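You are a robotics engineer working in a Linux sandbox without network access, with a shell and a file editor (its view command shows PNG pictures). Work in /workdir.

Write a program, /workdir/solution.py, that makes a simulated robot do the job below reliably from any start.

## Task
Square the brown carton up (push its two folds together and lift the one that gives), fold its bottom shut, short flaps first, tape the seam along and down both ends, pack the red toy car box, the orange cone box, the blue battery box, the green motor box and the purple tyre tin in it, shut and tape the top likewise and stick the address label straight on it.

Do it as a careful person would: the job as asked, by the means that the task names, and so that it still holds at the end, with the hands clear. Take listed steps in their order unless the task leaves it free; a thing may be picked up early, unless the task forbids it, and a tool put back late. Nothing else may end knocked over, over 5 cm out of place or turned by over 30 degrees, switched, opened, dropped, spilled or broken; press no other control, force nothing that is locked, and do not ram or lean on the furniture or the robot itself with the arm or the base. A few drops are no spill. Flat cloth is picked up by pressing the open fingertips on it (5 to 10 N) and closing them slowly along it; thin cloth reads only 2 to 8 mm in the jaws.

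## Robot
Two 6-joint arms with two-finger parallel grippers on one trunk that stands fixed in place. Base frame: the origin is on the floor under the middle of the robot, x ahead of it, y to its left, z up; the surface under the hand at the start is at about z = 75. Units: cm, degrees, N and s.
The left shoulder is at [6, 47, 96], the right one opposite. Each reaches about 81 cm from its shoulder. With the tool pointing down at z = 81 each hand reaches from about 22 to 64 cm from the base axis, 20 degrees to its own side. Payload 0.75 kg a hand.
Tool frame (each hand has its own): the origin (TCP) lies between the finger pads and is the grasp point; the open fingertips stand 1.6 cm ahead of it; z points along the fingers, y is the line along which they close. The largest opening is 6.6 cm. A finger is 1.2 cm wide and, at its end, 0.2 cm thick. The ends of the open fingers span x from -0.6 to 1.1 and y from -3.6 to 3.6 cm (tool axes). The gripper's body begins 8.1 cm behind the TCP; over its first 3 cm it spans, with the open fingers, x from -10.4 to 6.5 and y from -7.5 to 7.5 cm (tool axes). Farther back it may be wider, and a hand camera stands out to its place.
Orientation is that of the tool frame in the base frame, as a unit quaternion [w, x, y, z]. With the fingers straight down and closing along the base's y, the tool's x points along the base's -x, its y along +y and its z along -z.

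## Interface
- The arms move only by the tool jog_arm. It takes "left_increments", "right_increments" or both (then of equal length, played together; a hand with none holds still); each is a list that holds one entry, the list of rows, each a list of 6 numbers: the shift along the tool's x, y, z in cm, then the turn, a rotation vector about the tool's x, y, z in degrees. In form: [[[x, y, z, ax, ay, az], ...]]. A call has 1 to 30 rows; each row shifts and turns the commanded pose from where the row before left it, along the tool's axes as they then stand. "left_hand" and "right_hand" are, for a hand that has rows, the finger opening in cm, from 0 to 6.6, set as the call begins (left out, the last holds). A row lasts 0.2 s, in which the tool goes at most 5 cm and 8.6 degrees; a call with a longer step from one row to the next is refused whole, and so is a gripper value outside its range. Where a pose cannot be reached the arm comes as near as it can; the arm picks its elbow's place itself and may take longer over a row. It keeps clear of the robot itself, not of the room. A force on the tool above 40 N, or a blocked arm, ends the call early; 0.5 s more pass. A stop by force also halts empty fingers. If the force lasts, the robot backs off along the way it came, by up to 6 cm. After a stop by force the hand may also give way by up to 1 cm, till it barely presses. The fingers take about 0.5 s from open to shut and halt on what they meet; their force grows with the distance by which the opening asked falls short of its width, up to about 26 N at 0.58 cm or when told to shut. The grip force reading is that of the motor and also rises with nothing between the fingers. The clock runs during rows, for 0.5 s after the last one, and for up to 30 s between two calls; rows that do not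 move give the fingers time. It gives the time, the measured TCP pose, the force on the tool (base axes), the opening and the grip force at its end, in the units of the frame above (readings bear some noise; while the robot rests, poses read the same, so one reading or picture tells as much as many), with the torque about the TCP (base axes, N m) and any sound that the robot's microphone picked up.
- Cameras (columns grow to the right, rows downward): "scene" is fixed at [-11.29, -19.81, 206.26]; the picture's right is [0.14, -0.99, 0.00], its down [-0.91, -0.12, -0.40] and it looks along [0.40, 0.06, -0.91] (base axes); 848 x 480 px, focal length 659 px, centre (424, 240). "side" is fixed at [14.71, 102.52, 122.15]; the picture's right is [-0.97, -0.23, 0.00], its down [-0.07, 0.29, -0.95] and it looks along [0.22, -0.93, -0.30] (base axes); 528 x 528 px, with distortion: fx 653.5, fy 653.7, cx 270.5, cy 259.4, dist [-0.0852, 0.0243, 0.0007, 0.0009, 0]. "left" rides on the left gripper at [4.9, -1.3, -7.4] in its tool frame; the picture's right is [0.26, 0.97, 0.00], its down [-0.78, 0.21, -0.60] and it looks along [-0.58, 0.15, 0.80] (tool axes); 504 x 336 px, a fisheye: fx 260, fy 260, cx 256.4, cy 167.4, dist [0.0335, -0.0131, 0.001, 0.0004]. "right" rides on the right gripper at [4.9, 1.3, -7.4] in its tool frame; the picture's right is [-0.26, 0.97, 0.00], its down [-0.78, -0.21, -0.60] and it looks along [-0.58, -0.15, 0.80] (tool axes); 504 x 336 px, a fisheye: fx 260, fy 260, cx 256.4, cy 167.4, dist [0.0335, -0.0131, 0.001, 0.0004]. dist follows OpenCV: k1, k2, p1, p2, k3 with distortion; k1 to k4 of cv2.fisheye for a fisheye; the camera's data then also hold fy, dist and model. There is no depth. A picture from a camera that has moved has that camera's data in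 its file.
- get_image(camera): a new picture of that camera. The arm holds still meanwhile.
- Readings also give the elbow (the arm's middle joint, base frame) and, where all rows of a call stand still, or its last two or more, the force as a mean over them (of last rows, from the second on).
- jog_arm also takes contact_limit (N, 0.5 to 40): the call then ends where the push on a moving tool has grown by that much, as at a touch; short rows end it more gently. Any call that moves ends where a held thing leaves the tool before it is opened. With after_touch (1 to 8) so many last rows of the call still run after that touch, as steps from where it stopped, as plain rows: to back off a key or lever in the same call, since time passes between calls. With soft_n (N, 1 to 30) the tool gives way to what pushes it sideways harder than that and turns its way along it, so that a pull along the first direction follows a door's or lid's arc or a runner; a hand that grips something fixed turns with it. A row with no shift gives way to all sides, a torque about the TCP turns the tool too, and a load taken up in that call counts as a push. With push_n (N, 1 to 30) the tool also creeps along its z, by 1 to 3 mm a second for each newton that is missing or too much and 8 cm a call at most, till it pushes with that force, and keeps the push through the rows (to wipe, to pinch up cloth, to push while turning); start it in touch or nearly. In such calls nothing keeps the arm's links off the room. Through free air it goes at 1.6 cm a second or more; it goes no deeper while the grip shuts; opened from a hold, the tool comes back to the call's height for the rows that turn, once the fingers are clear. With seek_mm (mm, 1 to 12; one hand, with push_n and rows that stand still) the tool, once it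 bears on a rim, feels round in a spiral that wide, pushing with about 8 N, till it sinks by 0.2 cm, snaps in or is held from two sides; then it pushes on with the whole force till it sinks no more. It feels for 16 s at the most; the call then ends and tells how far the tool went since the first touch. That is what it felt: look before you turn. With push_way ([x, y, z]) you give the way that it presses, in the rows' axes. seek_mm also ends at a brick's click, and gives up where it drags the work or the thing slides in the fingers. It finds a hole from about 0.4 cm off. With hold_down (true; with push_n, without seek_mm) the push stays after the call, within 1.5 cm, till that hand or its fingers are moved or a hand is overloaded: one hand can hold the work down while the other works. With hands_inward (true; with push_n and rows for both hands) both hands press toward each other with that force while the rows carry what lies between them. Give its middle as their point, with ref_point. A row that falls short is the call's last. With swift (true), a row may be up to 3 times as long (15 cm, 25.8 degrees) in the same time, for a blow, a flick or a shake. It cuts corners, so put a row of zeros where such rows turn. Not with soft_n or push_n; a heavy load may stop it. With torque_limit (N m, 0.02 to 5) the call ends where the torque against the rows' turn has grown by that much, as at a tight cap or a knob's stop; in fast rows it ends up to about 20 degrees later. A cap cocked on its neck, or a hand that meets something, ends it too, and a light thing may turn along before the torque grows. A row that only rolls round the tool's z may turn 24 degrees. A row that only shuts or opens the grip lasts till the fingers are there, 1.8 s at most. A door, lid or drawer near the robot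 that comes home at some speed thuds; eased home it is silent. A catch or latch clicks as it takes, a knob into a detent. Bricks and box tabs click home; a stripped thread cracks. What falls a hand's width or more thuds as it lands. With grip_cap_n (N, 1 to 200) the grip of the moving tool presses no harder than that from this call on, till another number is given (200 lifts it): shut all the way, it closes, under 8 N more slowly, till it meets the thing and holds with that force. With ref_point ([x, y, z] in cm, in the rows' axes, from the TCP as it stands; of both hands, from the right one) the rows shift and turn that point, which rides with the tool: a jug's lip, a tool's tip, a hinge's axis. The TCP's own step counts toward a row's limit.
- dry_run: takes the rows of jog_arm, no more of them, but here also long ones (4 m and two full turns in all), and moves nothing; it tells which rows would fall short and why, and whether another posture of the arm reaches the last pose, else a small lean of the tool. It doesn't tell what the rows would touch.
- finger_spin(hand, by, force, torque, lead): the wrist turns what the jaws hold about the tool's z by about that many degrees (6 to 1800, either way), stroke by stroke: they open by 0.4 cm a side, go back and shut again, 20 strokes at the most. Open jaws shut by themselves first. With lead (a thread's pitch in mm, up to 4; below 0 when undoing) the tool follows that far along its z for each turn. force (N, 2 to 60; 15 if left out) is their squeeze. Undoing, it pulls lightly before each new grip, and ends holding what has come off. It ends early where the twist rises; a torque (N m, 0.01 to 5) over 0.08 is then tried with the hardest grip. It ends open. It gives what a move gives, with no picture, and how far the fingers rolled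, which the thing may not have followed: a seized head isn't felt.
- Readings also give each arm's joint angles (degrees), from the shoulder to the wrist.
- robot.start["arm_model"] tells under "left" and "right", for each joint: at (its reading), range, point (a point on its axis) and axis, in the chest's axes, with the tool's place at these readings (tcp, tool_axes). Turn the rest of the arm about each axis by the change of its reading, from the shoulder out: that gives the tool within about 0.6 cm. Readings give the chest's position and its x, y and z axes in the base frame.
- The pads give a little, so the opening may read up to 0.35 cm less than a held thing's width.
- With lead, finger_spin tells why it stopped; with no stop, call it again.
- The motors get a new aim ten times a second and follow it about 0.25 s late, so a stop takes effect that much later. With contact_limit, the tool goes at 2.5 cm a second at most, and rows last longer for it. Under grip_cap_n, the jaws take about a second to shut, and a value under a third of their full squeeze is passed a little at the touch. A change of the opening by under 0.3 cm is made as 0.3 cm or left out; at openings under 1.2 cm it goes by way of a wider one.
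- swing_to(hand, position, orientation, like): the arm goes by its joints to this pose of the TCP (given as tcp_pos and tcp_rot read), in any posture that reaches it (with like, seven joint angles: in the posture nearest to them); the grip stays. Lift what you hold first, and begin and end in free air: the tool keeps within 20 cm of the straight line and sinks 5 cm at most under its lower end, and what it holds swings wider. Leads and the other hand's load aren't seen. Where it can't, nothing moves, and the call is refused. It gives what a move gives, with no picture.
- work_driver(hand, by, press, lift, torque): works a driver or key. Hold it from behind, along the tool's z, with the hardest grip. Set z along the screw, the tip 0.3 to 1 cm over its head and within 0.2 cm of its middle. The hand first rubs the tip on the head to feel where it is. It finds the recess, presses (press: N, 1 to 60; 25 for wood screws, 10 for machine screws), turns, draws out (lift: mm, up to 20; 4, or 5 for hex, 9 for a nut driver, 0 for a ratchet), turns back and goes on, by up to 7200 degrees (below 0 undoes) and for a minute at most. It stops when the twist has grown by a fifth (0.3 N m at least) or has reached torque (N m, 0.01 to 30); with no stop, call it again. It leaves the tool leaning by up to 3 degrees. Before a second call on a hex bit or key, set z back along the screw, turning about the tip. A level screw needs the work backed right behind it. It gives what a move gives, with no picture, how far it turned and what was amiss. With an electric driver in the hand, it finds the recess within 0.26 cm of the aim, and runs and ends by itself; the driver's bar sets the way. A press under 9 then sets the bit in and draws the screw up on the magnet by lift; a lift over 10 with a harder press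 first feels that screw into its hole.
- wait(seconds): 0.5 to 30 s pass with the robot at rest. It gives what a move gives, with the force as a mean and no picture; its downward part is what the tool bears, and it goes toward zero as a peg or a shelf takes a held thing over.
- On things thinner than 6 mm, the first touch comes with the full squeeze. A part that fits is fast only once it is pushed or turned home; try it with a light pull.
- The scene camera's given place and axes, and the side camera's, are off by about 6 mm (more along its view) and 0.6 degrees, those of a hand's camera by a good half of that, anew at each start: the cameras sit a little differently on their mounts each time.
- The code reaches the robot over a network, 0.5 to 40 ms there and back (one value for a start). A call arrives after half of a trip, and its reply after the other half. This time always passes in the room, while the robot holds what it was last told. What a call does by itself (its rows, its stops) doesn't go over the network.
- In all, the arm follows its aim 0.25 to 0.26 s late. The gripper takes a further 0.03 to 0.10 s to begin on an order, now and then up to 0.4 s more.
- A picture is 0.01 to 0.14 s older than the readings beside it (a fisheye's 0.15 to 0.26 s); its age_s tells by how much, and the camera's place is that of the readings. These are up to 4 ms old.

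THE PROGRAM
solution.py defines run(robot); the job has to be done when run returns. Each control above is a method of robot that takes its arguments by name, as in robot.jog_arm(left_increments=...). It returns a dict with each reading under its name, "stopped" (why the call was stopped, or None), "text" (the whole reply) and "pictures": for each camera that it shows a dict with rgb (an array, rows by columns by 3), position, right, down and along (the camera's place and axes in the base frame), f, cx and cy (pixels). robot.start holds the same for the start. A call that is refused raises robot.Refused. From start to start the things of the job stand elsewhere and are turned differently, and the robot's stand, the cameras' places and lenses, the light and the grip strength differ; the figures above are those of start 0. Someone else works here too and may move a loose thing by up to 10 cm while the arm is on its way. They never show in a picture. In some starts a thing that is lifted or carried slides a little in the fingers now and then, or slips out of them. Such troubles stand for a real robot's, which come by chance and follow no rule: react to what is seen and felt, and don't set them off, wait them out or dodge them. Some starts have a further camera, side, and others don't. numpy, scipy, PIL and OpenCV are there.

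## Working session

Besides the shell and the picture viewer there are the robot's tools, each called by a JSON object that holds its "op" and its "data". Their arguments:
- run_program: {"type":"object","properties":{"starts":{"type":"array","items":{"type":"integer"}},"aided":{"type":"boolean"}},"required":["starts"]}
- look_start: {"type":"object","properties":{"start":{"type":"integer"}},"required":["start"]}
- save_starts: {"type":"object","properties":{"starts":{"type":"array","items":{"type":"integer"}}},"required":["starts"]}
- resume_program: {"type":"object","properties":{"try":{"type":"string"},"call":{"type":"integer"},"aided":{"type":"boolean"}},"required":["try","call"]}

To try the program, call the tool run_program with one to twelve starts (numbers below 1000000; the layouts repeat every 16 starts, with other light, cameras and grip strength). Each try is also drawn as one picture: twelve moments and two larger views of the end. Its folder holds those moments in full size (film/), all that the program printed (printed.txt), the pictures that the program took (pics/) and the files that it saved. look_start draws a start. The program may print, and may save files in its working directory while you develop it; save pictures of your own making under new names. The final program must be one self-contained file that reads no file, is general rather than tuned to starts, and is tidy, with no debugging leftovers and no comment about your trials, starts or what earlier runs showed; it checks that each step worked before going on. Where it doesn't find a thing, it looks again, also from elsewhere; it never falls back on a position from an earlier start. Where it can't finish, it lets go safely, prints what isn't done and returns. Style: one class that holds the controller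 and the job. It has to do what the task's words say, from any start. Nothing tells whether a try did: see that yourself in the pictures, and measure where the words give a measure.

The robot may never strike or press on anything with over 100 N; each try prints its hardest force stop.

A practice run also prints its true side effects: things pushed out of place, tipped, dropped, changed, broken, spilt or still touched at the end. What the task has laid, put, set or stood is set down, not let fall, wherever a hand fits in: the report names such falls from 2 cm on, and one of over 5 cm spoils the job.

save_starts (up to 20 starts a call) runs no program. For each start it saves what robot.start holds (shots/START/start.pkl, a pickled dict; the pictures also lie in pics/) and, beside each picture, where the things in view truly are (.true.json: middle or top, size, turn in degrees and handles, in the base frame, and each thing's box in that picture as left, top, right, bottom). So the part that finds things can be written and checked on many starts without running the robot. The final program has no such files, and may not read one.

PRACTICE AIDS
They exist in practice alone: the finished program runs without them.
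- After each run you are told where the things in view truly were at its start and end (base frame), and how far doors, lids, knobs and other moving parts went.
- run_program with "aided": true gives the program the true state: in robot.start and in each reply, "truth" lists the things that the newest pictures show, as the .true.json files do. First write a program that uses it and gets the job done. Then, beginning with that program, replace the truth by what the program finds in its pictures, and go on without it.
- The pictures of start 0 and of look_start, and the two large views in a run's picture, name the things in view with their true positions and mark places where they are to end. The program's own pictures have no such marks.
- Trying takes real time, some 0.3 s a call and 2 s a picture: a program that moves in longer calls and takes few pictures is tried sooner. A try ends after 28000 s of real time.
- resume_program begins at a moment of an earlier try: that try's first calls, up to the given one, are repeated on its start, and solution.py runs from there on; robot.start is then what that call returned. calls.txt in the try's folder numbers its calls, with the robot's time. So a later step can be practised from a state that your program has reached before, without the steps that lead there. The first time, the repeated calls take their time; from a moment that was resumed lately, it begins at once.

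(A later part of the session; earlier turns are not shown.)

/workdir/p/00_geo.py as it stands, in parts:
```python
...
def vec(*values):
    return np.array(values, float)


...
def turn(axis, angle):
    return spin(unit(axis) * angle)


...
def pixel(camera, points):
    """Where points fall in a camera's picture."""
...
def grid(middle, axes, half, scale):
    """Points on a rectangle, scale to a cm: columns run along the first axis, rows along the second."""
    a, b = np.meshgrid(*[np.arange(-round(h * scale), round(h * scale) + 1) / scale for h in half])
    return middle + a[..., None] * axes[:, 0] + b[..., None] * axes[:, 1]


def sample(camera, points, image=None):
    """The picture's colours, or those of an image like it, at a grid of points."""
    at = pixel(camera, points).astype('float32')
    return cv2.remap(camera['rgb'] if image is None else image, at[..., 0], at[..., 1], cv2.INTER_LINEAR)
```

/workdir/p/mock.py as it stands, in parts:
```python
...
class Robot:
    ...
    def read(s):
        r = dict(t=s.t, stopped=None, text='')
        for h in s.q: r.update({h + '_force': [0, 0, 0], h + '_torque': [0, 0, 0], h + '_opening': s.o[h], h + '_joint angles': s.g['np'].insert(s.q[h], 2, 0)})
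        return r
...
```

{"op": "run_program", "data": {"starts": [8,9,10,11,12,13,14,15], "aided": true}}

```text
start 8: the program ran to its end; ended at 90 s after 42 calls; force stops 0; side effects: none; picture: runs/065_start8/film.png
truly, at the start (base frame, cm): brown carton middle [37.6, -4.0, 75.2], turned -58.0 degrees; red toy car box middle [27.7, 29.3, 77.2], turned -90.0 degrees; brown carton inside top [33.8, -6.3, 82.8], turned -58.0 degrees; orange cone box middle [35.1, 29.7, 77.0], turned -90.0 degrees; blue battery box middle [42.0, 26.5, 77.2], turned -90.0 degrees; green motor box middle [36.1, 18.5, 76.9], turned -90.0 degrees; purple tyre tin middle [28.1, 18.1, 77.2], turned -90.0 degrees; address label middle [56.8, 17.8, 82.5], turned -97.0 degrees; brown carton left wall middle [35.7, -1.0, 75.8], turned to 2.0 degrees (shut 90.0, open 0.0); brown carton left bottom flap middle [28.5, -5.4, 75.8], turned to 0.0 degrees (shut 90.0, open 0.0); brown carton front bottom flap middle [30.0, -8.6, 75.2], turned to 0.0 degrees (shut 90.0, open 0.0); brown carton left top flap middle [43.0, 3.5, 75.8], turned to 0.0 degrees (shut 90.0, open 0.0); brown carton front top flap middle [45.1, 0.7, 75.2], turned to 0.0 degrees (shut 90.0, open 0.0); grey order tray middle [34.5, 24.5, 75.6], turned -90.0 degrees; brown carton back wall middle [45.4, -16.7, 76.1], turned to 178.0 degrees (shut 90.0, open 0.0); brown carton back bottom flap middle [37.9, -21.4, 76.1], turned to 0.0 degrees (shut 90.0, open 0.0)
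truly, at the end (base frame, cm): brown carton middle [37.6, -4.0, 75.2], turned -58.0 degrees; red toy car box middle [27.7, 29.3, 77.2], turned -90.0 degrees; brown carton inside top [33.8, -6.3, 82.8], turned -58.0 degrees; orange cone box middle [35.1, 29.7, 77.0], turned -90.0 degrees; blue battery box middle [42.0, 26.5, 77.2], turned -90.0 degrees; green motor box middle [36.1, 18.5, 76.9], turned -90.0 degrees; purple tyre tin middle [28.1, 18.1, 77.2], turned -90.0 degrees; address label middle [56.8, 17.8, 82.5], turned -97.0 degrees; grey order tray middle [34.5, 24.5, 75.6], turned -90.0 degrees; brown carton front bottom flap middle [30.0, -8.6, 75.2], turned to 0.0 degrees (shut 90.0, open 0.0); brown carton back bottom flap middle [37.9, -21.4, 76.1], turned to 0.0 degrees (shut 90.0, open 0.0); brown carton left bottom flap middle [28.5, -5.4, 75.8], turned to 0.0 degrees (shut 90.0, open 0.0); red tape gun middle [37.6, -40.7, 77.9], turned -11.0 degrees; brown carton right bottom flap middle [40.0, -24.2, 75.4], turned to -0.0 degrees (shut 90.0, open 0.0)
truly, parts that move: brown carton left wall turns from 90 (shut) to 0 (open) degrees: 2 at the start, 2 to 2 on the way, 2 at the end; brown carton left bottom flap turns from 90 (shut) to 0 (open) degrees: 0 at the start, 0 to 0 on the way, 0 at the end; brown carton front bottom flap turns from 90 (shut) to 0 (open) degrees: 0 at the start, 0 to 0 on the way, 0 at the end; brown carton left top flap turns from 90 (shut) to 0 (open) degrees: 0 at the start, 0 to 0 on the way, 0 at the end; brown carton front top flap turns from 90 (shut) to 0 (open) degrees: 0 at the start, 0 to 0 on the way, 0 at the end; brown carton back wall turns from 90 (shut) to 0 (open) degrees: 178 at the start, 178 to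 178 on the way, 178 at the end; brown carton back bottom flap turns from 90 (shut) to 0 (open) degrees: 0 at the start, 0 to 0 on the way, 0 at the end; brown carton right bottom flap turns from 90 (shut) to 0 (open) degrees: -0 at the start, -0 to -0 on the way, -0 at the end

start 9: the program ran to its end; ended at 90 s after 42 calls; force stops 0; side effects: none; picture: runs/065_start9/film.png
truly, at the start (base frame, cm): brown carton middle [50.8, -7.2, 75.2], turned -90.0 degrees; red toy car box middle [52.7, 12.8, 77.2], turned 88.0 degrees; brown carton inside top [46.3, -7.2, 82.8], turned -90.0 degrees; orange cone box middle [45.3, 12.6, 77.0], turned 88.0 degrees; blue battery box middle [38.5, 16.1, 77.2], turned 88.0 degrees; green motor box middle [44.7, 23.9, 76.9], turned 88.0 degrees; purple tyre tin middle [52.7, 24.0, 77.2], turned 88.0 degrees; address label middle [63.9, 12.5, 82.5], turned -90.0 degrees; grey order tray middle [46.1, 17.8, 75.6], turned 88.0 degrees; brown carton left bottom flap middle [42.3, -3.7, 75.8], turned to 0.0 degrees (shut 90.0, open 0.0); brown carton front bottom flap middle [41.9, -7.2, 75.2], turned to 0.0 degrees (shut 90.0, open 0.0); brown carton back bottom flap middle [41.9, -22.2, 76.1], turned to 0.0 degrees (shut 90.0, open 0.0); brown carton left wall middle [50.8, -3.7, 75.8], turned to 2.0 degrees (shut 90.0, open 0.0); brown carton right bottom flap middle [42.3, -25.7, 75.4], turned to -0.0 degrees (shut 90.0, open 0.0); brown carton back wall middle [50.8, -22.2, 76.1], turned to 178.0 degrees (shut 90.0, open 0.0); label feeder middle [66.5, 12.5, 78.7], turned -90.0 degrees
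truly, at the end (base frame, cm): brown carton middle [50.8, -7.2, 75.2], turned -90.0 degrees; red toy car box middle [52.7, 12.8, 77.2], turned 88.0 degrees; brown carton inside top [46.3, -7.2, 82.8], turned -90.0 degrees; orange cone box middle [45.3, 12.6, 77.0], turned 88.0 degrees; blue battery box middle [38.5, 16.1, 77.2], turned 88.0 degrees; green motor box middle [44.7, 23.9, 76.9], turned 88.0 degrees; purple tyre tin middle [52.7, 24.0, 77.2], turned 88.0 degrees; address label middle [63.9, 12.5, 82.5], turned -90.0 degrees
truly, parts that move: brown carton left bottom flap turns from 90 (shut) to 0 (open) degrees: 0 at the start, 0 to 0 on the way, 0 at the end; brown carton front bottom flap turns from 90 (shut) to 0 (open) degrees: 0 at the start, 0 to 0 on the way, 0 at the end; brown carton back bottom flap turns from 90 (shut) to 0 (open) degrees: 0 at the start, 0 to 0 on the way, 0 at the end; brown carton left wall turns from 90 (shut) to 0 (open) degrees: 2 at the start, 2 to 2 on the way, 2 at the end; brown carton right bottom flap turns from 90 (shut) to 0 (open) degrees: -0 at the start, -0 to -0 on the way, -0 at the end; brown carton back wall turns from 90 (shut) to 0 (open) degrees: 178 at the start, 178 to 178 on the way, 178 at the end; brown carton left top flap turns from 90 (shut) to 0 (open) degrees: 0 at the start, 0 to 0 on the way, 0 at the end; brown carton front top flap turns from 90 (shut) to 0 (open) degrees: 0 at the start, 0 to 0 on the way, 0 at the end

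start 10: the program ran to its end; ended at 89 s after 42 calls; force stops 0; side effects: none; picture: runs/065_start10/film.png
truly, at the start (base frame, cm): red toy car box middle [49.0, 25.5, 77.2], turned -179.0 degrees; brown carton inside top [45.6, -8.3, 82.8], turned -95.0 degrees; orange cone box middle [49.5, 18.1, 77.0], turned -179.0 degrees; blue battery box middle [46.5, 11.1, 77.2], turned -179.0 degrees; green motor box middle [38.4, 16.9, 76.9], turned -179.0 degrees; purple tyre tin middle [37.8, 24.9, 77.2], turned -179.0 degrees; address label middle [61.9, 7.8, 82.5], turned -93.0 degrees; grey order tray middle [44.3, 18.6, 75.6], turned -179.0 degrees; brown carton left bottom flap middle [41.9, -4.5, 75.8], turned to 0.0 degrees (shut 90.0, open 0.0); brown carton front bottom flap middle [41.2, -7.9, 75.2], turned to 0.0 degrees (shut 90.0, open 0.0); brown carton back bottom flap middle [39.8, -22.8, 76.1], turned to 0.0 degrees (shut 90.0, open 0.0); brown carton left wall middle [50.3, -5.2, 75.8], turned to 2.0 degrees (shut 90.0, open 0.0); brown carton right bottom flap middle [39.9, -26.4, 75.4], turned to -0.0 degrees (shut 90.0, open 0.0); brown carton back wall middle [48.6, -23.6, 76.1], turned to 178.0 degrees (shut 90.0, open 0.0); brown carton right wall middle [48.3, -27.2, 75.4], turned to 2.0 degrees (shut 90.0, open 0.0); brown carton left top flap middle [58.8, -6.0, 75.8], turned to 0.0 degrees (shut 90.0, open 0.0)
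truly, at the end (base frame, cm): brown carton middle [50.0, -8.7, 75.2], turned -95.0 degrees; red toy car box middle [49.0, 25.5, 77.2], turned -179.0 degrees; brown carton inside top [45.6, -8.3, 82.8], turned -95.0 degrees; orange cone box middle [49.5, 18.1, 77.0], turned -179.0 degrees; blue battery box middle [46.5, 11.1, 77.2], turned -179.0 degrees; green motor box middle [38.4, 16.9, 76.9], turned -179.0 degrees; purple tyre tin middle [37.8, 24.9, 77.2], turned -179.0 degrees; address label middle [61.9, 7.8, 82.5], turned -93.0 degrees; brown carton back bottom flap middle [39.8, -22.8, 76.1], turned to 0.0 degrees (shut 90.0, open 0.0); brown carton right bottom flap middle [39.9, -26.4, 75.4], turned to -0.0 degrees (shut 90.0, open 0.0)
truly, parts that move: brown carton left bottom flap turns from 90 (shut) to 0 (open) degrees: 0 at the start, 0 to 0 on the way, 0 at the end; brown carton front bottom flap turns from 90 (shut) to 0 (open) degrees: 0 at the start, 0 to 0 on the way, 0 at the end; brown carton back bottom flap turns from 90 (shut) to 0 (open) degrees: 0 at the start, 0 to 0 on the way, 0 at the end; brown carton left wall turns from 90 (shut) to 0 (open) degrees: 2 at the start, 2 to 2 on the way, 2 at the end; brown carton right bottom flap turns from 90 (shut) to 0 (open) degrees: -0 at the start, -0 to -0 on the way, -0 at the end; brown carton back wall turns from 90 (shut) to 0 (open) degrees: 178 at the start, 178 to 178 on the way, 178 at the end; brown carton right wall turns from 90 (shut) to 0 (open) degrees: 2 at the start, 2 to 2 on the way, 2 at the end; brown carton left top flap turns from 90 (shut) to 0 (open) degrees: 0 at the start, 0 to 0 on the way, 0 at the end

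start 11: the program ran to its end; ended at 89 s after 42 calls; force stops 0; side effects: none; picture: runs/065_start11/film.png
truly, at the start (base frame, cm): brown carton middle [41.1, -3.0, 75.2], turned -92.0 degrees; red toy car box middle [27.7, 29.3, 77.2], turned -90.0 degrees; brown carton inside top [36.6, -2.9, 82.8], turned -92.0 degrees; orange cone box middle [35.1, 29.7, 77.0], turned -90.0 degrees; blue battery box middle [42.0, 26.5, 77.2], turned -90.0 degrees; green motor box middle [36.1, 18.5, 76.9], turned -90.0 degrees; purple tyre tin middle [28.1, 18.1, 77.2], turned -90.0 degrees; address label middle [53.8, 17.8, 82.5], turned -86.0 degrees; grey order tray middle [34.5, 24.5, 75.6], turned -90.0 degrees; brown carton left bottom flap middle [32.7, 0.8, 75.8], turned to 0.0 degrees (shut 90.0, open 0.0); brown carton front bottom flap middle [32.2, -2.7, 75.2], turned to 0.0 degrees (shut 90.0, open 0.0); brown carton left wall middle [41.2, 0.5, 75.8], turned to 2.0 degrees (shut 90.0, open 0.0); label feeder middle [56.4, 18.0, 78.7], turned -86.0 degrees; remote control middle [56.2, 44.0, 76.3], turned -86.0 degrees; brown carton back bottom flap middle [31.8, -17.7, 76.1], turned to 0.0 degrees (shut 90.0, open 0.0); brown carton left top flap middle [49.7, 0.2, 75.8], turned to 0.0 degrees (shut 90.0, open 0.0)
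truly, at the end (base frame, cm): brown carton middle [41.1, -3.0, 75.2], turned -92.0 degrees; red toy car box middle [27.7, 29.3, 77.2], turned -90.0 degrees; brown carton inside top [36.6, -2.9, 82.8], turned -92.0 degrees; orange cone box middle [35.1, 29.7, 77.0], turned -90.0 degrees; blue battery box middle [42.0, 26.5, 77.2], turned -90.0 degrees; green motor box middle [36.1, 18.5, 76.9], turned -90.0 degrees; purple tyre tin middle [28.1, 18.1, 77.2], turned -90.0 degrees; address label middle [53.8, 17.8, 82.5], turned -86.0 degrees; brown carton right bottom flap middle [32.0, -21.2, 75.4], turned to -0.0 degrees (shut 90.0, open 0.0); brown carton back bottom flap middle [31.8, -17.7, 76.1], turned to 0.0 degrees (shut 90.0, open 0.0); grey order tray middle [34.5, 24.5, 75.6], turned -90.0 degrees; brown carton right wall middle [40.5, -21.5, 75.4], turned to 2.0 degrees (shut 90.0, open 0.0); brown carton back wall middle [40.6, -18.0, 76.1], turned to 178.0 degrees (shut 90.0, open 0.0)
truly, parts that move: brown carton left bottom flap turns from 90 (shut) to 0 (open) degrees: 0 at the start, 0 to 0 on the way, 0 at the end; brown carton front bottom flap turns from 90 (shut) to 0 (open) degrees: 0 at the start, 0 to 0 on the way, 0 at the end; brown carton left wall turns from 90 (shut) to 0 (open) degrees: 2 at the start, 2 to 2 on the way, 2 at the end; brown carton back bottom flap turns from 90 (shut) to 0 (open) degrees: 0 at the start, 0 to 0 on the way, 0 at the end; brown carton left top flap turns from 90 (shut) to 0 (open) degrees: 0 at the start, 0 to 0 on the way, 0 at the end; brown carton right bottom flap turns from 90 (shut) to 0 (open) degrees: -0 at the start, -0 to -0 on the way, -0 at the end; brown carton right wall turns from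 90 (shut) to 0 (open) degrees: 2 at the start, 2 to 2 on the way, 2 at the end; brown carton back wall turns from 90 (shut) to 0 (open) degrees: 178 at the start, 178 to 178 on the way, 178 at the end

start 12: the program ran to its end; ended at 90 s after 42 calls; force stops 0; side effects: none; picture: runs/065_start12/film.png
truly, at the start (base frame, cm): red toy car box middle [42.7, 24.3, 77.2], turned -90.0 degrees; brown carton inside top [47.1, -11.0, 82.8], turned -95.0 degrees; orange cone box middle [50.1, 24.7, 77.0], turned -90.0 degrees; blue battery box middle [57.0, 21.5, 77.2], turned -90.0 degrees; green motor box middle [51.1, 13.5, 76.9], turned -90.0 degrees; purple tyre tin middle [43.1, 13.1, 77.2], turned -90.0 degrees; address label middle [68.2, 12.8, 82.5], turned -85.0 degrees; brown carton left bottom flap middle [43.4, -7.2, 75.8], turned to 0.0 degrees (shut 90.0, open 0.0); brown carton front bottom flap middle [42.7, -10.7, 75.2], turned to 0.0 degrees (shut 90.0, open 0.0); brown carton back bottom flap middle [41.5, -25.6, 76.1], turned to 0.0 degrees (shut 90.0, open 0.0); grey order tray middle [49.5, 19.5, 75.6], turned -90.0 degrees; brown carton right bottom flap middle [41.6, -29.1, 75.4], turned to -0.0 degrees (shut 90.0, open 0.0); brown carton left wall middle [51.8, -7.9, 75.8], turned to 2.0 degrees (shut 90.0, open 0.0); brown carton back wall middle [50.4, -26.3, 76.1], turned to 178.0 degrees (shut 90.0, open 0.0); brown carton right wall middle [50.1, -29.8, 75.4], turned to 2.0 degrees (shut 90.0, open 0.0)
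truly, at the end (base frame, cm): brown carton middle [51.6, -11.4, 75.2], turned -95.0 degrees; red toy car box middle [42.7, 24.3, 77.2], turned -90.0 degrees; brown carton inside top [47.1, -11.0, 82.8], turned -95.0 degrees; orange cone box middle [50.1, 24.7, 77.0], turned -90.0 degrees; blue battery box middle [57.0, 21.5, 77.2], turned -90.0 degrees; green motor box middle [51.1, 13.5, 76.9], turned -90.0 degrees; purple tyre tin middle [43.1, 13.1, 77.2], turned -90.0 degrees; address label middle [68.2, 12.8, 82.5], turned -85.0 degrees; brown carton back bottom flap middle [41.5, -25.6, 76.1], turned to 0.0 degrees (shut 90.0, open 0.0); brown carton right bottom flap middle [41.6, -29.1, 75.4], turned to -0.0 degrees (shut 90.0, open 0.0)
truly, parts that move: brown carton left bottom flap turns from 90 (shut) to 0 (open) degrees: 0 at the start, 0 to 0 on the way, 0 at the end; brown carton front bottom flap turns from 90 (shut) to 0 (open) degrees: 0 at the start, 0 to 0 on the way, 0 at the end; brown carton back bottom flap turns from 90 (shut) to 0 (open) degrees: 0 at the start, 0 to 0 on the way, 0 at the end; brown carton right bottom flap turns from 90 (shut) to 0 (open) degrees: -0 at the start, -0 to -0 on the way, -0 at the end; brown carton left wall turns from 90 (shut) to 0 (open) degrees: 2 at the start, 2 to 2 on the way, 2 at the end; brown carton back wall turns from 90 (shut) to 0 (open) degrees: 178 at the start, 178 to 178 on the way, 178 at the end; brown carton right wall turns from 90 (shut) to 0 (open) degrees: 2 at the start, 2 to 2 on the way, 2 at the end; brown carton left top flap turns from 90 (shut) to 0 (open) degrees: 0 at the start, 0 to 0 on the way, 0 at the end
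right (0, 40, 120) [-0.1  0.  -0.8]

start 13: the program ran to its end; ended at 89 s after 42 calls; force stops 0; side effects: none; picture: runs/065_start13/film.png
truly, at the start (base frame, cm): brown carton middle [40.5, -11.4, 75.2], turned -84.0 degrees; red toy car box middle [32.7, 24.3, 77.2], turned -90.0 degrees; brown carton inside top [36.0, -11.9, 82.8], turned -84.0 degrees; orange cone box middle [40.1, 24.7, 77.0], turned -90.0 degrees; blue battery box middle [47.0, 21.5, 77.2], turned -90.0 degrees; green motor box middle [41.1, 13.5, 76.9], turned -90.0 degrees; purple tyre tin middle [33.1, 13.1, 77.2], turned -90.0 degrees; address label middle [60.9, 12.3, 82.5], turned -89.0 degrees; grey order tray middle [39.5, 19.5, 75.6], turned -90.0 degrees; brown carton left bottom flap middle [31.7, -8.8, 75.8], turned to 0.0 degrees (shut 90.0, open 0.0); brown carton front bottom flap middle [31.6, -12.3, 75.2], turned to 0.0 degrees (shut 90.0, open 0.0); brown carton left wall middle [40.1, -7.9, 75.8], turned to 2.0 degrees (shut 90.0, open 0.0); brown carton back bottom flap middle [33.1, -27.2, 76.1], turned to 0.0 degrees (shut 90.0, open 0.0); label feeder middle [63.5, 12.4, 78.7], turned -89.0 degrees; remote control middle [61.2, 39.0, 76.3], turned -86.0 degrees; brown carton left top flap middle [48.6, -7.1, 75.8], turned to 0.0 degrees (shut 90.0, open 0.0)
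truly, at the end (base frame, cm): brown carton middle [40.5, -11.4, 75.2], turned -84.0 degrees; red toy car box middle [32.7, 24.3, 77.2], turned -90.0 degrees; brown carton inside top [36.0, -11.9, 82.8], turned -84.0 degrees; orange cone box middle [40.1, 24.7, 77.0], turned -90.0 degrees; blue battery box middle [47.0, 21.5, 77.2], turned -90.0 degrees; green motor box middle [41.1, 13.5, 76.9], turned -90.0 degrees; purple tyre tin middle [33.1, 13.1, 77.2], turned -90.0 degrees; address label middle [60.9, 12.3, 82.5], turned -89.0 degrees; brown carton back bottom flap middle [33.1, -27.2, 76.1], turned to 0.0 degrees (shut 90.0, open 0.0); brown carton right bottom flap middle [33.8, -30.7, 75.4], turned to -0.0 degrees (shut 90.0, open 0.0); brown carton front bottom flap middle [31.6, -12.3, 75.2], turned to 0.0 degrees (shut 90.0, open 0.0); brown carton left bottom flap middle [31.7, -8.8, 75.8], turned to 0.0 degrees (shut 90.0, open 0.0); grey order tray middle [39.5, 19.5, 75.6], turned -90.0 degrees; brown carton back wall middle [41.9, -26.4, 76.1], turned to 178.0 degrees (shut 90.0, open 0.0); brown carton right wall middle [42.2, -29.9, 75.4], turned to 2.0 degrees (shut 90.0, open 0.0)
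truly, parts that move: brown carton left bottom flap turns from 90 (shut) to 0 (open) degrees: 0 at the start, 0 to 0 on the way, 0 at the end; brown carton front bottom flap turns from 90 (shut) to 0 (open) degrees: 0 at the start, 0 to 0 on the way, 0 at the end; brown carton left wall turns from 90 (shut) to 0 (open) degrees: 2 at the start, 2 to 2 on the way, 2 at the end; brown carton back bottom flap turns from 90 (shut) to 0 (open) degrees: 0 at the start, 0 to 0 on the way, 0 at the end; brown carton left top flap turns from 90 (shut) to 0 (open) degrees: 0 at the start, 0 to 0 on the way, 0 at the end; brown carton right bottom flap turns from 90 (shut) to 0 (open) degrees: -0 at the start, -0 to -0 on the way, -0 at the end; brown carton back wall turns from 90 (shut) to 0 (open) degrees: 178 at the start, 178 to 178 on the way, 178 at the end; brown carton right wall turns from 90 (shut) to 0 (open) degrees: 2 at the start, 2 to 2 on the way, 2 at the end

start 14: the program ran to its end; ended at 89 s after 42 calls; force stops 0; side effects: none; picture: runs/065_start14/film.png
truly, at the start (base frame, cm): brown carton middle [41.3, -11.4, 75.2], turned -90.0 degrees; red toy car box middle [32.7, 24.3, 77.2], turned -90.0 degrees; brown carton inside top [36.8, -11.4, 82.8], turned -90.0 degrees; orange cone box middle [40.1, 24.7, 77.0], turned -90.0 degrees; blue battery box middle [47.0, 21.5, 77.2], turned -90.0 degrees; green motor box middle [41.1, 13.5, 76.9], turned -90.0 degrees; purple tyre tin middle [33.1, 13.1, 77.2], turned -90.0 degrees; address label middle [58.7, 13.6, 82.5], turned -93.0 degrees; grey order tray middle [39.5, 19.5, 75.6], turned -90.0 degrees; brown carton left bottom flap middle [32.8, -7.9, 75.8], turned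 to 0.0 degrees (shut 90.0, open 0.0); brown carton left wall middle [41.3, -7.9, 75.8], turned to 2.0 degrees (shut 90.0, open 0.0); brown carton front bottom flap middle [32.4, -11.4, 75.2], turned to 0.0 degrees (shut 90.0, open 0.0); brown carton left top flap middle [49.8, -7.9, 75.8], turned to 0.0 degrees (shut 90.0, open 0.0); remote control middle [61.2, 39.0, 76.3], turned -86.0 degrees; label feeder middle [61.3, 13.5, 78.7], turned -93.0 degrees; brown carton front top flap middle [50.1, -11.4, 75.2], turned to 0.0 degrees (shut 90.0, open 0.0)
truly, at the end (base frame, cm): brown carton middle [41.3, -11.4, 75.2], turned -90.0 degrees; red toy car box middle [32.7, 24.3, 77.2], turned -90.0 degrees; brown carton inside top [36.8, -11.4, 82.8], turned -90.0 degrees; orange cone box middle [40.1, 24.7, 77.0], turned -90.0 degrees; blue battery box middle [47.0, 21.5, 77.2], turned -90.0 degrees; green motor box middle [41.1, 13.5, 76.9], turned -90.0 degrees; purple tyre tin middle [33.1, 13.1, 77.2], turned -90.0 degrees; address label middle [58.7, 13.6, 82.5], turned -93.0 degrees; brown carton back bottom flap middle [32.3, -26.4, 76.1], turned to 0.0 degrees (shut 90.0, open 0.0); brown carton right bottom flap middle [32.7, -29.9, 75.4], turned to -0.0 degrees (shut 90.0, open 0.0); brown carton front bottom flap middle [32.4, -11.4, 75.2], turned to 0.0 degrees (shut 90.0, open 0.0); brown carton left bottom flap middle [32.8, -7.9, 75.8], turned to 0.0 degrees (shut 90.0, open 0.0); grey order tray middle [39.5, 19.5, 75.6], turned -90.0 degrees; brown carton back wall middle [41.2, -26.4, 76.1], turned to 178.0 degrees (shut 90.0, open 0.0)
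truly, parts that move: brown carton left bottom flap turns from 90 (shut) to 0 (open) degrees: 0 at the start, 0 to 0 on the way, 0 at the end; brown carton left wall turns from 90 (shut) to 0 (open) degrees: 2 at the start, 2 to 2 on the way, 2 at the end; brown carton front bottom flap turns from 90 (shut) to 0 (open) degrees: 0 at the start, 0 to 0 on the way, 0 at the end; brown carton left top flap turns from 90 (shut) to 0 (open) degrees: 0 at the start, 0 to 0 on the way, 0 at the end; brown carton front top flap turns from 90 (shut) to 0 (open) degrees: 0 at the start, 0 to 0 on the way, 0 at the end; brown carton back bottom flap turns from 90 (shut) to 0 (open) degrees: 0 at the start, 0 to 0 on the way, 0 at the end; brown carton right bottom flap turns from 90 (shut) to 0 (open) degrees: -0 at the start, -0 to -0 on the way, -0 at the end; brown carton back wall turns from 90 (shut) to 0 (open) degrees: 178 at the start, 178 to 178 on the way, 178 at the end

start 15: the program ran to its end; ended at 90 s after 43 calls; force stops 0; side effects: none; picture: runs/065_start15/film.png
truly, at the start (base frame, cm): brown carton middle [43.4, -22.5, 75.2], turned -112.0 degrees; red toy car box middle [44.9, 7.0, 77.2], turned 96.0 degrees; brown carton inside top [39.2, -20.9, 82.8], turned -112.0 degrees; orange cone box middle [37.6, 5.8, 77.0], turned 96.0 degrees; blue battery box middle [30.4, 8.2, 77.2], turned 96.0 degrees; green motor box middle [35.3, 16.8, 76.9], turned 96.0 degrees; purple tyre tin middle [43.3, 18.1, 77.2], turned 96.0 degrees; address label middle [57.7, 2.5, 82.5], turned -87.0 degrees; brown carton left bottom flap middle [36.8, -16.1, 75.8], turned to 0.0 degrees (shut 90.0, open 0.0); brown carton front bottom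 flap middle [35.1, -19.2, 75.2], turned to 0.0 degrees (shut 90.0, open 0.0); brown carton left wall middle [44.7, -19.3, 75.8], turned to 2.0 degrees (shut 90.0, open 0.0); grey order tray middle [37.6, 11.0, 75.6], turned 96.0 degrees; brown carton back bottom flap middle [29.6, -33.2, 76.1], turned to 0.0 degrees (shut 90.0, open 0.0); brown carton left top flap middle [52.6, -22.4, 75.8], turned to 0.0 degrees (shut 90.0, open 0.0); brown carton back wall middle [37.8, -36.5, 76.1], turned to 178.0 degrees (shut 90.0, open 0.0); brown carton front top flap middle [51.6, -25.8, 75.2], turned to 0.0 degrees (shut 90.0, open 0.0)
truly, at the end (base frame, cm): brown carton middle [43.4, -22.5, 75.2], turned -112.0 degrees; red toy car box middle [44.9, 7.0, 77.2], turned 96.0 degrees; brown carton inside top [39.2, -20.9, 82.8], turned -112.0 degrees; orange cone box middle [37.6, 5.8, 77.0], turned 96.0 degrees; blue battery box middle [30.4, 8.2, 77.2], turned 96.0 degrees; green motor box middle [35.3, 16.8, 76.9], turned 96.0 degrees; purple tyre tin middle [43.3, 18.1, 77.2], turned 96.0 degrees; address label middle [57.7, 2.5, 82.5], turned -87.0 degrees; brown carton back bottom flap middle [29.6, -33.2, 76.1], turned to 0.0 degrees (shut 90.0, open 0.0); brown carton right bottom flap middle [28.6, -36.6, 75.4], turned to -0.0 degrees (shut 90.0, open 0.0); brown carton front bottom flap middle [35.1, -19.2, 75.2], turned to 0.0 degrees (shut 90.0, open 0.0); brown carton back wall middle [37.8, -36.5, 76.1], turned to 178.0 degrees (shut 90.0, open 0.0); brown carton left bottom flap middle [36.8, -16.1, 75.8], turned to 0.0 degrees (shut 90.0, open 0.0)
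truly, parts that move: brown carton left bottom flap turns from 90 (shut) to 0 (open) degrees: 0 at the start, 0 to 0 on the way, 0 at the end; brown carton front bottom flap turns from 90 (shut) to 0 (open) degrees: 0 at the start, 0 to 0 on the way, 0 at the end; brown carton left wall turns from 90 (shut) to 0 (open) degrees: 2 at the start, 2 to 2 on the way, 2 at the end; brown carton back bottom flap turns from 90 (shut) to 0 (open) degrees: 0 at the start, 0 to 0 on the way, 0 at the end; brown carton left top flap turns from 90 (shut) to 0 (open) degrees: 0 at the start, 0 to 0 on the way, 0 at the end; brown carton back wall turns from 90 (shut) to 0 (open) degrees: 178 at the start, 178 to 178 on the way, 178 at the end; brown carton front top flap turns from 90 (shut) to 0 (open) degrees: 0 at the start, 0 to 0 on the way, 0 at the end; brown carton right bottom flap turns from 90 (shut) to 0 (open) degrees: -0 at the start, -0 to -0 on the way, -0 at the end
```

```bash
cd /workdir
cat > s/v.py <<'E'
import glob, pickle, json, os, time, sys
exec(open('/workdir/p/00_geo.py').read())
np.set_printoptions(precision=2, suppress=True, linewidth=170)
def load(st):
    f = sorted(glob.glob(f'/workdir/runs/06[45]_start{st}/calib.pkl'))[0]; pics, mount, T = pickle.load(open(f, 'rb'))
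    T = {}
    for g in glob.glob(f'/workdir/shots/{st}/pics/*.true.json'): T.update({t['name']: t for t in json.load(open(g))['things']})
    T.update(pickle.load(open(f, 'rb'))[2]) 
    return pics, mount, T
def bright(im):
    g = im.astype(float) / 255; return (np.clip(g / max(np.percentile(g, 99), .3), 0, 1) ** .75 * 255).astype('uint8')
def tile(ims, cols, out='a'):
    h, w = max(i.shape[0] for i in ims), max(i.shape[1] for i in ims)
    ims = [np.pad(i if i.ndim == 3 else np.dstack([i] * 3), ((0, h + 2 - i.shape[0]), (0, w + 2 - i.shape[1]), (0, 0))) for i in ims]
    ims += [ims[0] * 0] * (-len(ims) % cols)
    cv2.imwrite(f'/workdir/v/{out}.png', np.vstack([np.hstack(ims[i:i + cols]) for i in range(0, len(ims), cols)])[:, :, ::-1].astype('uint8'))
TOP = np.column_stack([-Y, -X, -Z])
E
cat > s/v1.py <<'E'
exec(open('/workdir/s/v.py').read())
ims=[]
for st in range(16):
    pics, mount, T = load(st)
    im = bright(sample(pics[0], grid(vec(48,-5,75.5), TOP, (68,36), 3.4))); cv2.putText(im,str(st),(4,16),0,.6,(0,255,255),2); ims.append(im)
    print(st, [(n, t['centre'][:2], t.get('size')) for n,t in T.items() if not n.startswith(('brown','red toy','orange cone','blue batt','green mot','purple ty','address','grey order','label feed'))])
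tile(ims,4)
E
python s/v1.py | cut -c1-330; ls runs/064_start0 runs/064_start0/pics | head -40 | tr '\n' ' '
```

```text
0 []
1 []
2 []
3 []
4 []
5 []
6 []
7 [('remote control', [61.2, 44.0], [6.3, 11.8, 2.7]), ('plastic pot plant', [61.4, 53.4], [10.4, 11.6, 14.6]), ('plush bee', [71.7, 31.7], None)]
8 []
9 []
10 []
11 [('remote control', [56.2, 44.0], [6.3, 11.8, 2.7])]
12 []
13 [('remote control', [61.2, 39.0], [6.3, 11.8, 2.7])]
14 [('remote control', [61.2, 39.0], [6.3, 11.8, 2.7])]
15 []
runs/064_start0: calib.pkl calls.txt film film.png pics printed.txt solution.py  runs/064_start0/pics: 000_left.json 000_left.png 000_right.json 000_right.png 000_scene.json 000_scene.png 000_side.json 000_side.png 002_scene.json 002_scene.png 006_left.json 006_left.png 011_left.json 011_left.png 015_left.json 015_left.png 019_left.json 019_left.png 024_left.json 024_left.png 028_left.json 028_left.png 033_right.json 033_right.png 037_right.json 037_right.png 041_right.json 041_right.png 045_right.json 045_right.png 
```

View /workdir/v/a.png

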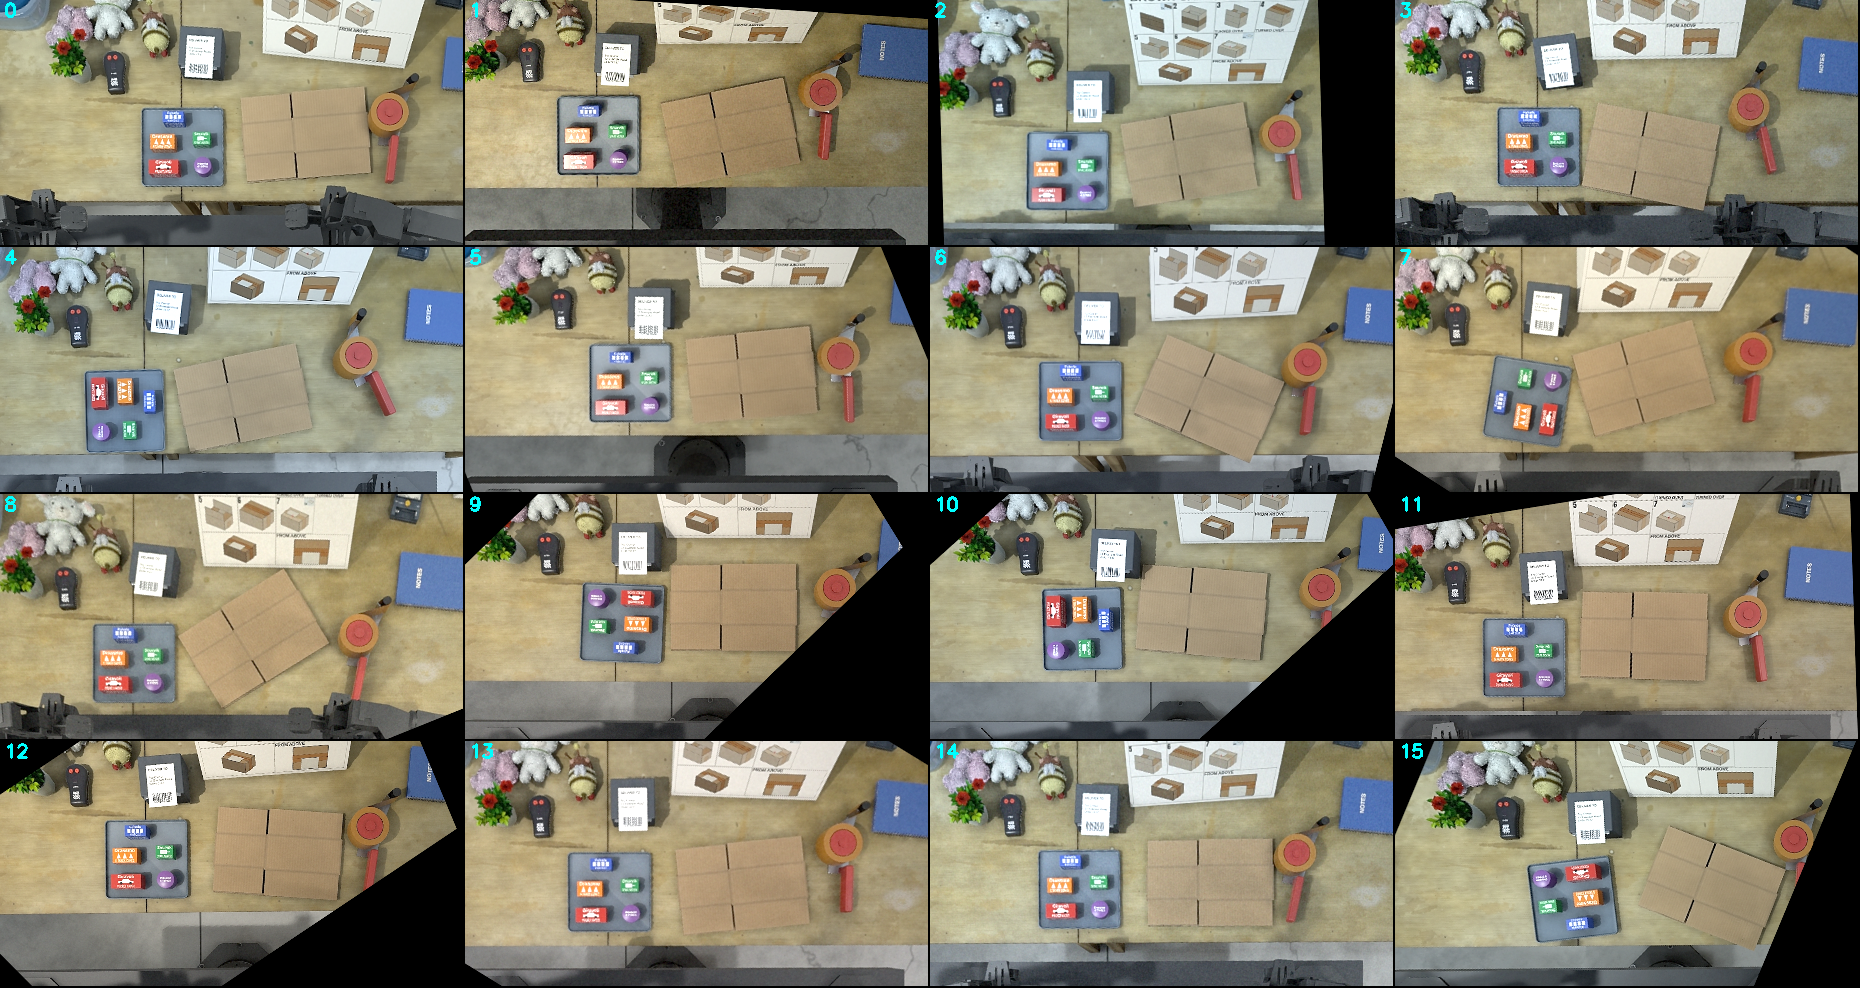

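```bash
cd /workdir; cat > s/v2.py <<'E'
exec(open('/workdir/s/v.py').read())
for st in range(16):
    pics, mount, T = load(st); c=pics[0]
    t=T['brown carton']; K=turn(Z,t['yaw']); P=vec(*t['centre'][:2],75.9)+K@vec(7.5,0,0)
    def col(c,P,K,h): 
        g=grid(P,K,h,2); u=pixel(c,g); ok=(u>0).all(-1)&(u<c['rgb'].shape[1::-1]).all(-1)
        return np.median(sample(c,g)[ok].reshape(-1,3),0) if ok.any() else vec(1,1,1)
    def f(v): v=np.log(v+1.); return f"{np.exp(v.mean()):4.0f} {v[0]-v[1]:5.2f} {v[1]-v[2]:5.2f}"
    L=T['address label']; tr=T['grey order tray']
    s=f"{st:2d}"
    for c in (pics[0],pics[2]):
        s+=f" || cart {f(col(c,P,K,(15,10)))} | wood {f(col(c,vec(tr['centre'][0],tr['centre'][1]+22,75),np.eye(3),(8,6)))} | lab {f(col(c,vec(*L['centre']),turn(Z,L['yaw']),(3,5)))} | tray {f(col(c,vec(*tr['centre']),turn(Z,tr['yaw']),(10,10)))}"
    print(s)
pics,_,_=load(1); p2,_,_=load(15)
tile([p['rgb'] for p in pics[1:7]+p2[7:13]],4)
E
python s/v2.py
```

```text
 0 || cart   92  0.15  0.31 | wood  109  0.06  0.33 | lab  207 -0.05  0.00 | tray   78 -0.11 -0.10 || cart   91  0.14  0.33 | wood  116  0.05  0.35 | lab   19 -0.11  0.05 | tray   60  0.11 -0.04Traceback (most recent call last):
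  File "/workdir/s/v2.py", line 9, in <module>
    L=T['address label']; tr=T['grey order tray']
                             ~^^^^^^^^^^^^^^^^^^^
KeyError: 'grey order tray'
```

View /workdir/v/a.png

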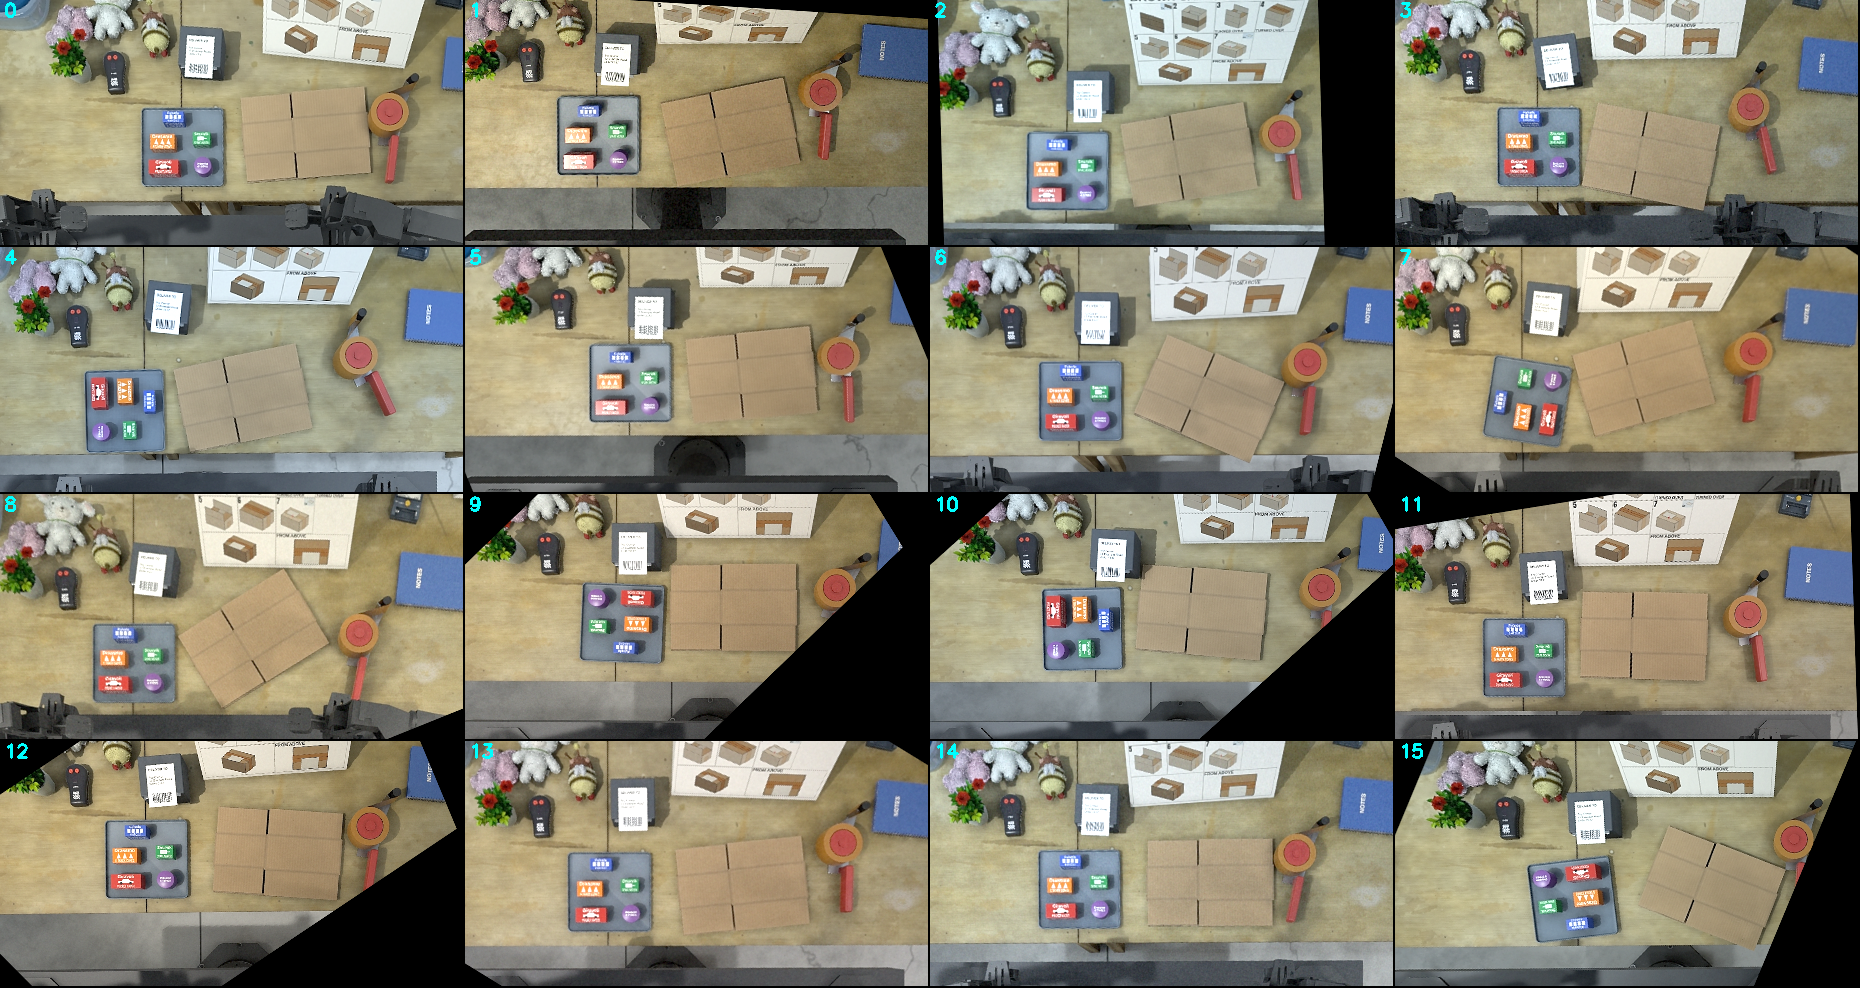

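```bash
cd /workdir; cat >> s/v.py <<'E'
if os.path.exists('/workdir/v/a.png'): os.remove('/workdir/v/a.png')
_load = load
def load(st):
    pics, mount, T = _load(st)
    if 'grey order tray' not in T:
        r = T['red toy car box']; T['grey order tray'] = dict(centre=list(vec(*r['centre']) + turn(Z, r['yaw']) @ vec(4.8, 6.8, -1.6)), yaw=r['yaw'])
    if T['brown carton'].get('yaw') is None:
        r = T['brown carton inside']; T['brown carton'] = dict(centre=list(vec(*r['top'][:2], 75.2) + turn(Z, r['yaw']) @ vec(0, 4.45, 0)), yaw=r['yaw'])
    return pics, mount, T
E
python s/v2.py
```

```text
 0 || cart   92  0.15  0.31 | wood  109  0.06  0.33 | lab  207 -0.05  0.00 | tray   78 -0.11 -0.10 || cart   91  0.14  0.33 | wood  116  0.05  0.35 | lab   19 -0.11  0.05 | tray   60  0.11 -0.04
 1 || cart   53  0.24  0.41 | wood   82  0.11  0.33 | lab  133  0.01  0.08 | tray   66 -0.06  0.01 || cart   95  0.24  0.43 | wood  125  0.15  0.47 | lab   13  0.07  0.24 | tray   70  0.15  0.08
 2 || cart   60  0.08  0.27 | wood   78 -0.01  0.23 | lab  126 -0.12 -0.06 | tray   65 -0.15 -0.13 || cart   87  0.16  0.32 | wood  108  0.07  0.35 | lab   19  0.00  0.00 | tray   66 -0.03 -0.05
 3 || cart   80  0.12  0.27 | wood  102  0.03  0.29 | lab  189 -0.08 -0.03 | tray   71 -0.14 -0.14 || cart   56  0.22  0.50 | wood  131  0.04  0.29 | lab   21 -0.05 -0.09 | tray   77 -0.01 -0.10
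 4 || cart   85  0.09  0.20 | wood   93 -0.01  0.23 | lab  184 -0.11 -0.09 | tray   69 -0.21 -0.21 || cart  112  0.17  0.25 | wood  133  0.08  0.30 | lab  202 -0.04 -0.03 | tray   77  0.03 -0.18
 5 || cart   72  0.19  0.33 | wood  100  0.08  0.29 | lab  172 -0.02  0.02 | tray   84 -0.06 -0.06 || cart  107  0.22  0.35 | wood  135  0.12  0.39 | lab   48  0.04  0.11 | tray   74  0.14  0.01
 6 || cart   74  0.13  0.25 | wood   90  0.04  0.27 | lab  171 -0.07 -0.05 | tray   67 -0.13 -0.18 || cart   34 -0.06  0.00 | wood  114  0.03  0.30 | lab   17  0.00 -0.06 | tray   57  0.16 -0.15
 7 || cart   87  0.21  0.39 | wood  102  0.12  0.39 | lab  201  0.01  0.07 | tray   72 -0.07 -0.04 || cart   68  0.20  0.36 | wood   86  0.11  0.39 | lab    9  0.00  0.12 | tray   46  0.02 -0.06
 8 || cart   80  0.20  0.38 | wood   89  0.11  0.41 | lab  175  0.01  0.06 | tray   66 -0.03 -0.04 || cart   97  0.23  0.38 | wood  114  0.13  0.45 | lab   21  0.09  0.10 | tray   69  0.09  0.00
 9 || cart   71  0.22  0.37 | wood   92  0.12  0.36 | lab  174  0.02  0.04 | tray   61 -0.05 -0.06 || cart   90  0.22  0.35 | wood  106  0.11  0.41 | lab   19  0.05  0.11 | tray   55  0.04  0.03
10 || cart   79  0.12  0.26 | wood   94  0.03  0.28 | lab  181 -0.07 -0.05 | tray   69 -0.14 -0.16 || cart   96  0.10  0.25 | wood  106  0.03  0.33 | lab  155 -0.11 -0.07 | tray   64 -0.05 -0.11
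11 || cart   79  0.21  0.33 | wood   94  0.09  0.31 | lab  181 -0.01  0.01 | tray   68 -0.05 -0.09 || cart   81  0.15  0.28 | wood   93  0.05  0.30 | lab   20 -0.05  0.00 | tray   53  0.02 -0.08
12 || cart   74  0.23  0.37 | wood   98  0.12  0.38 | lab  185  0.02  0.05 | tray   76 -0.03 -0.04 || cart   88  0.20  0.33 | wood  103  0.10  0.39 | lab   15  0.00  0.07 | tray   60  0.10 -0.03
13 || cart   63  0.22  0.34 | wood   79  0.11  0.32 | lab  150  0.01  0.01 | tray   62 -0.05 -0.09 || cart   94  0.14  0.28 | wood  108  0.04  0.32 | lab   19 -0.05  0.00 | tray   53  0.20 -0.06
14 || cart   90  0.13  0.27 | wood  112  0.03  0.26 | lab  202 -0.07 -0.04 | tray   83 -0.12 -0.15 || cart  100  0.10  0.23 | wood  118  0.01  0.27 | lab   20 -0.11 -0.05 | tray   69  0.05 -0.16
15 || cart   63  0.14  0.30 | wood   82  0.03  0.28 | lab  154 -0.07 -0.01 | tray   56 -0.15 -0.10 || cart  102  0.16  0.27 | wood  135  0.07  0.31 | lab  182 -0.04 -0.03 | tray   72  0.03 -0.12
```

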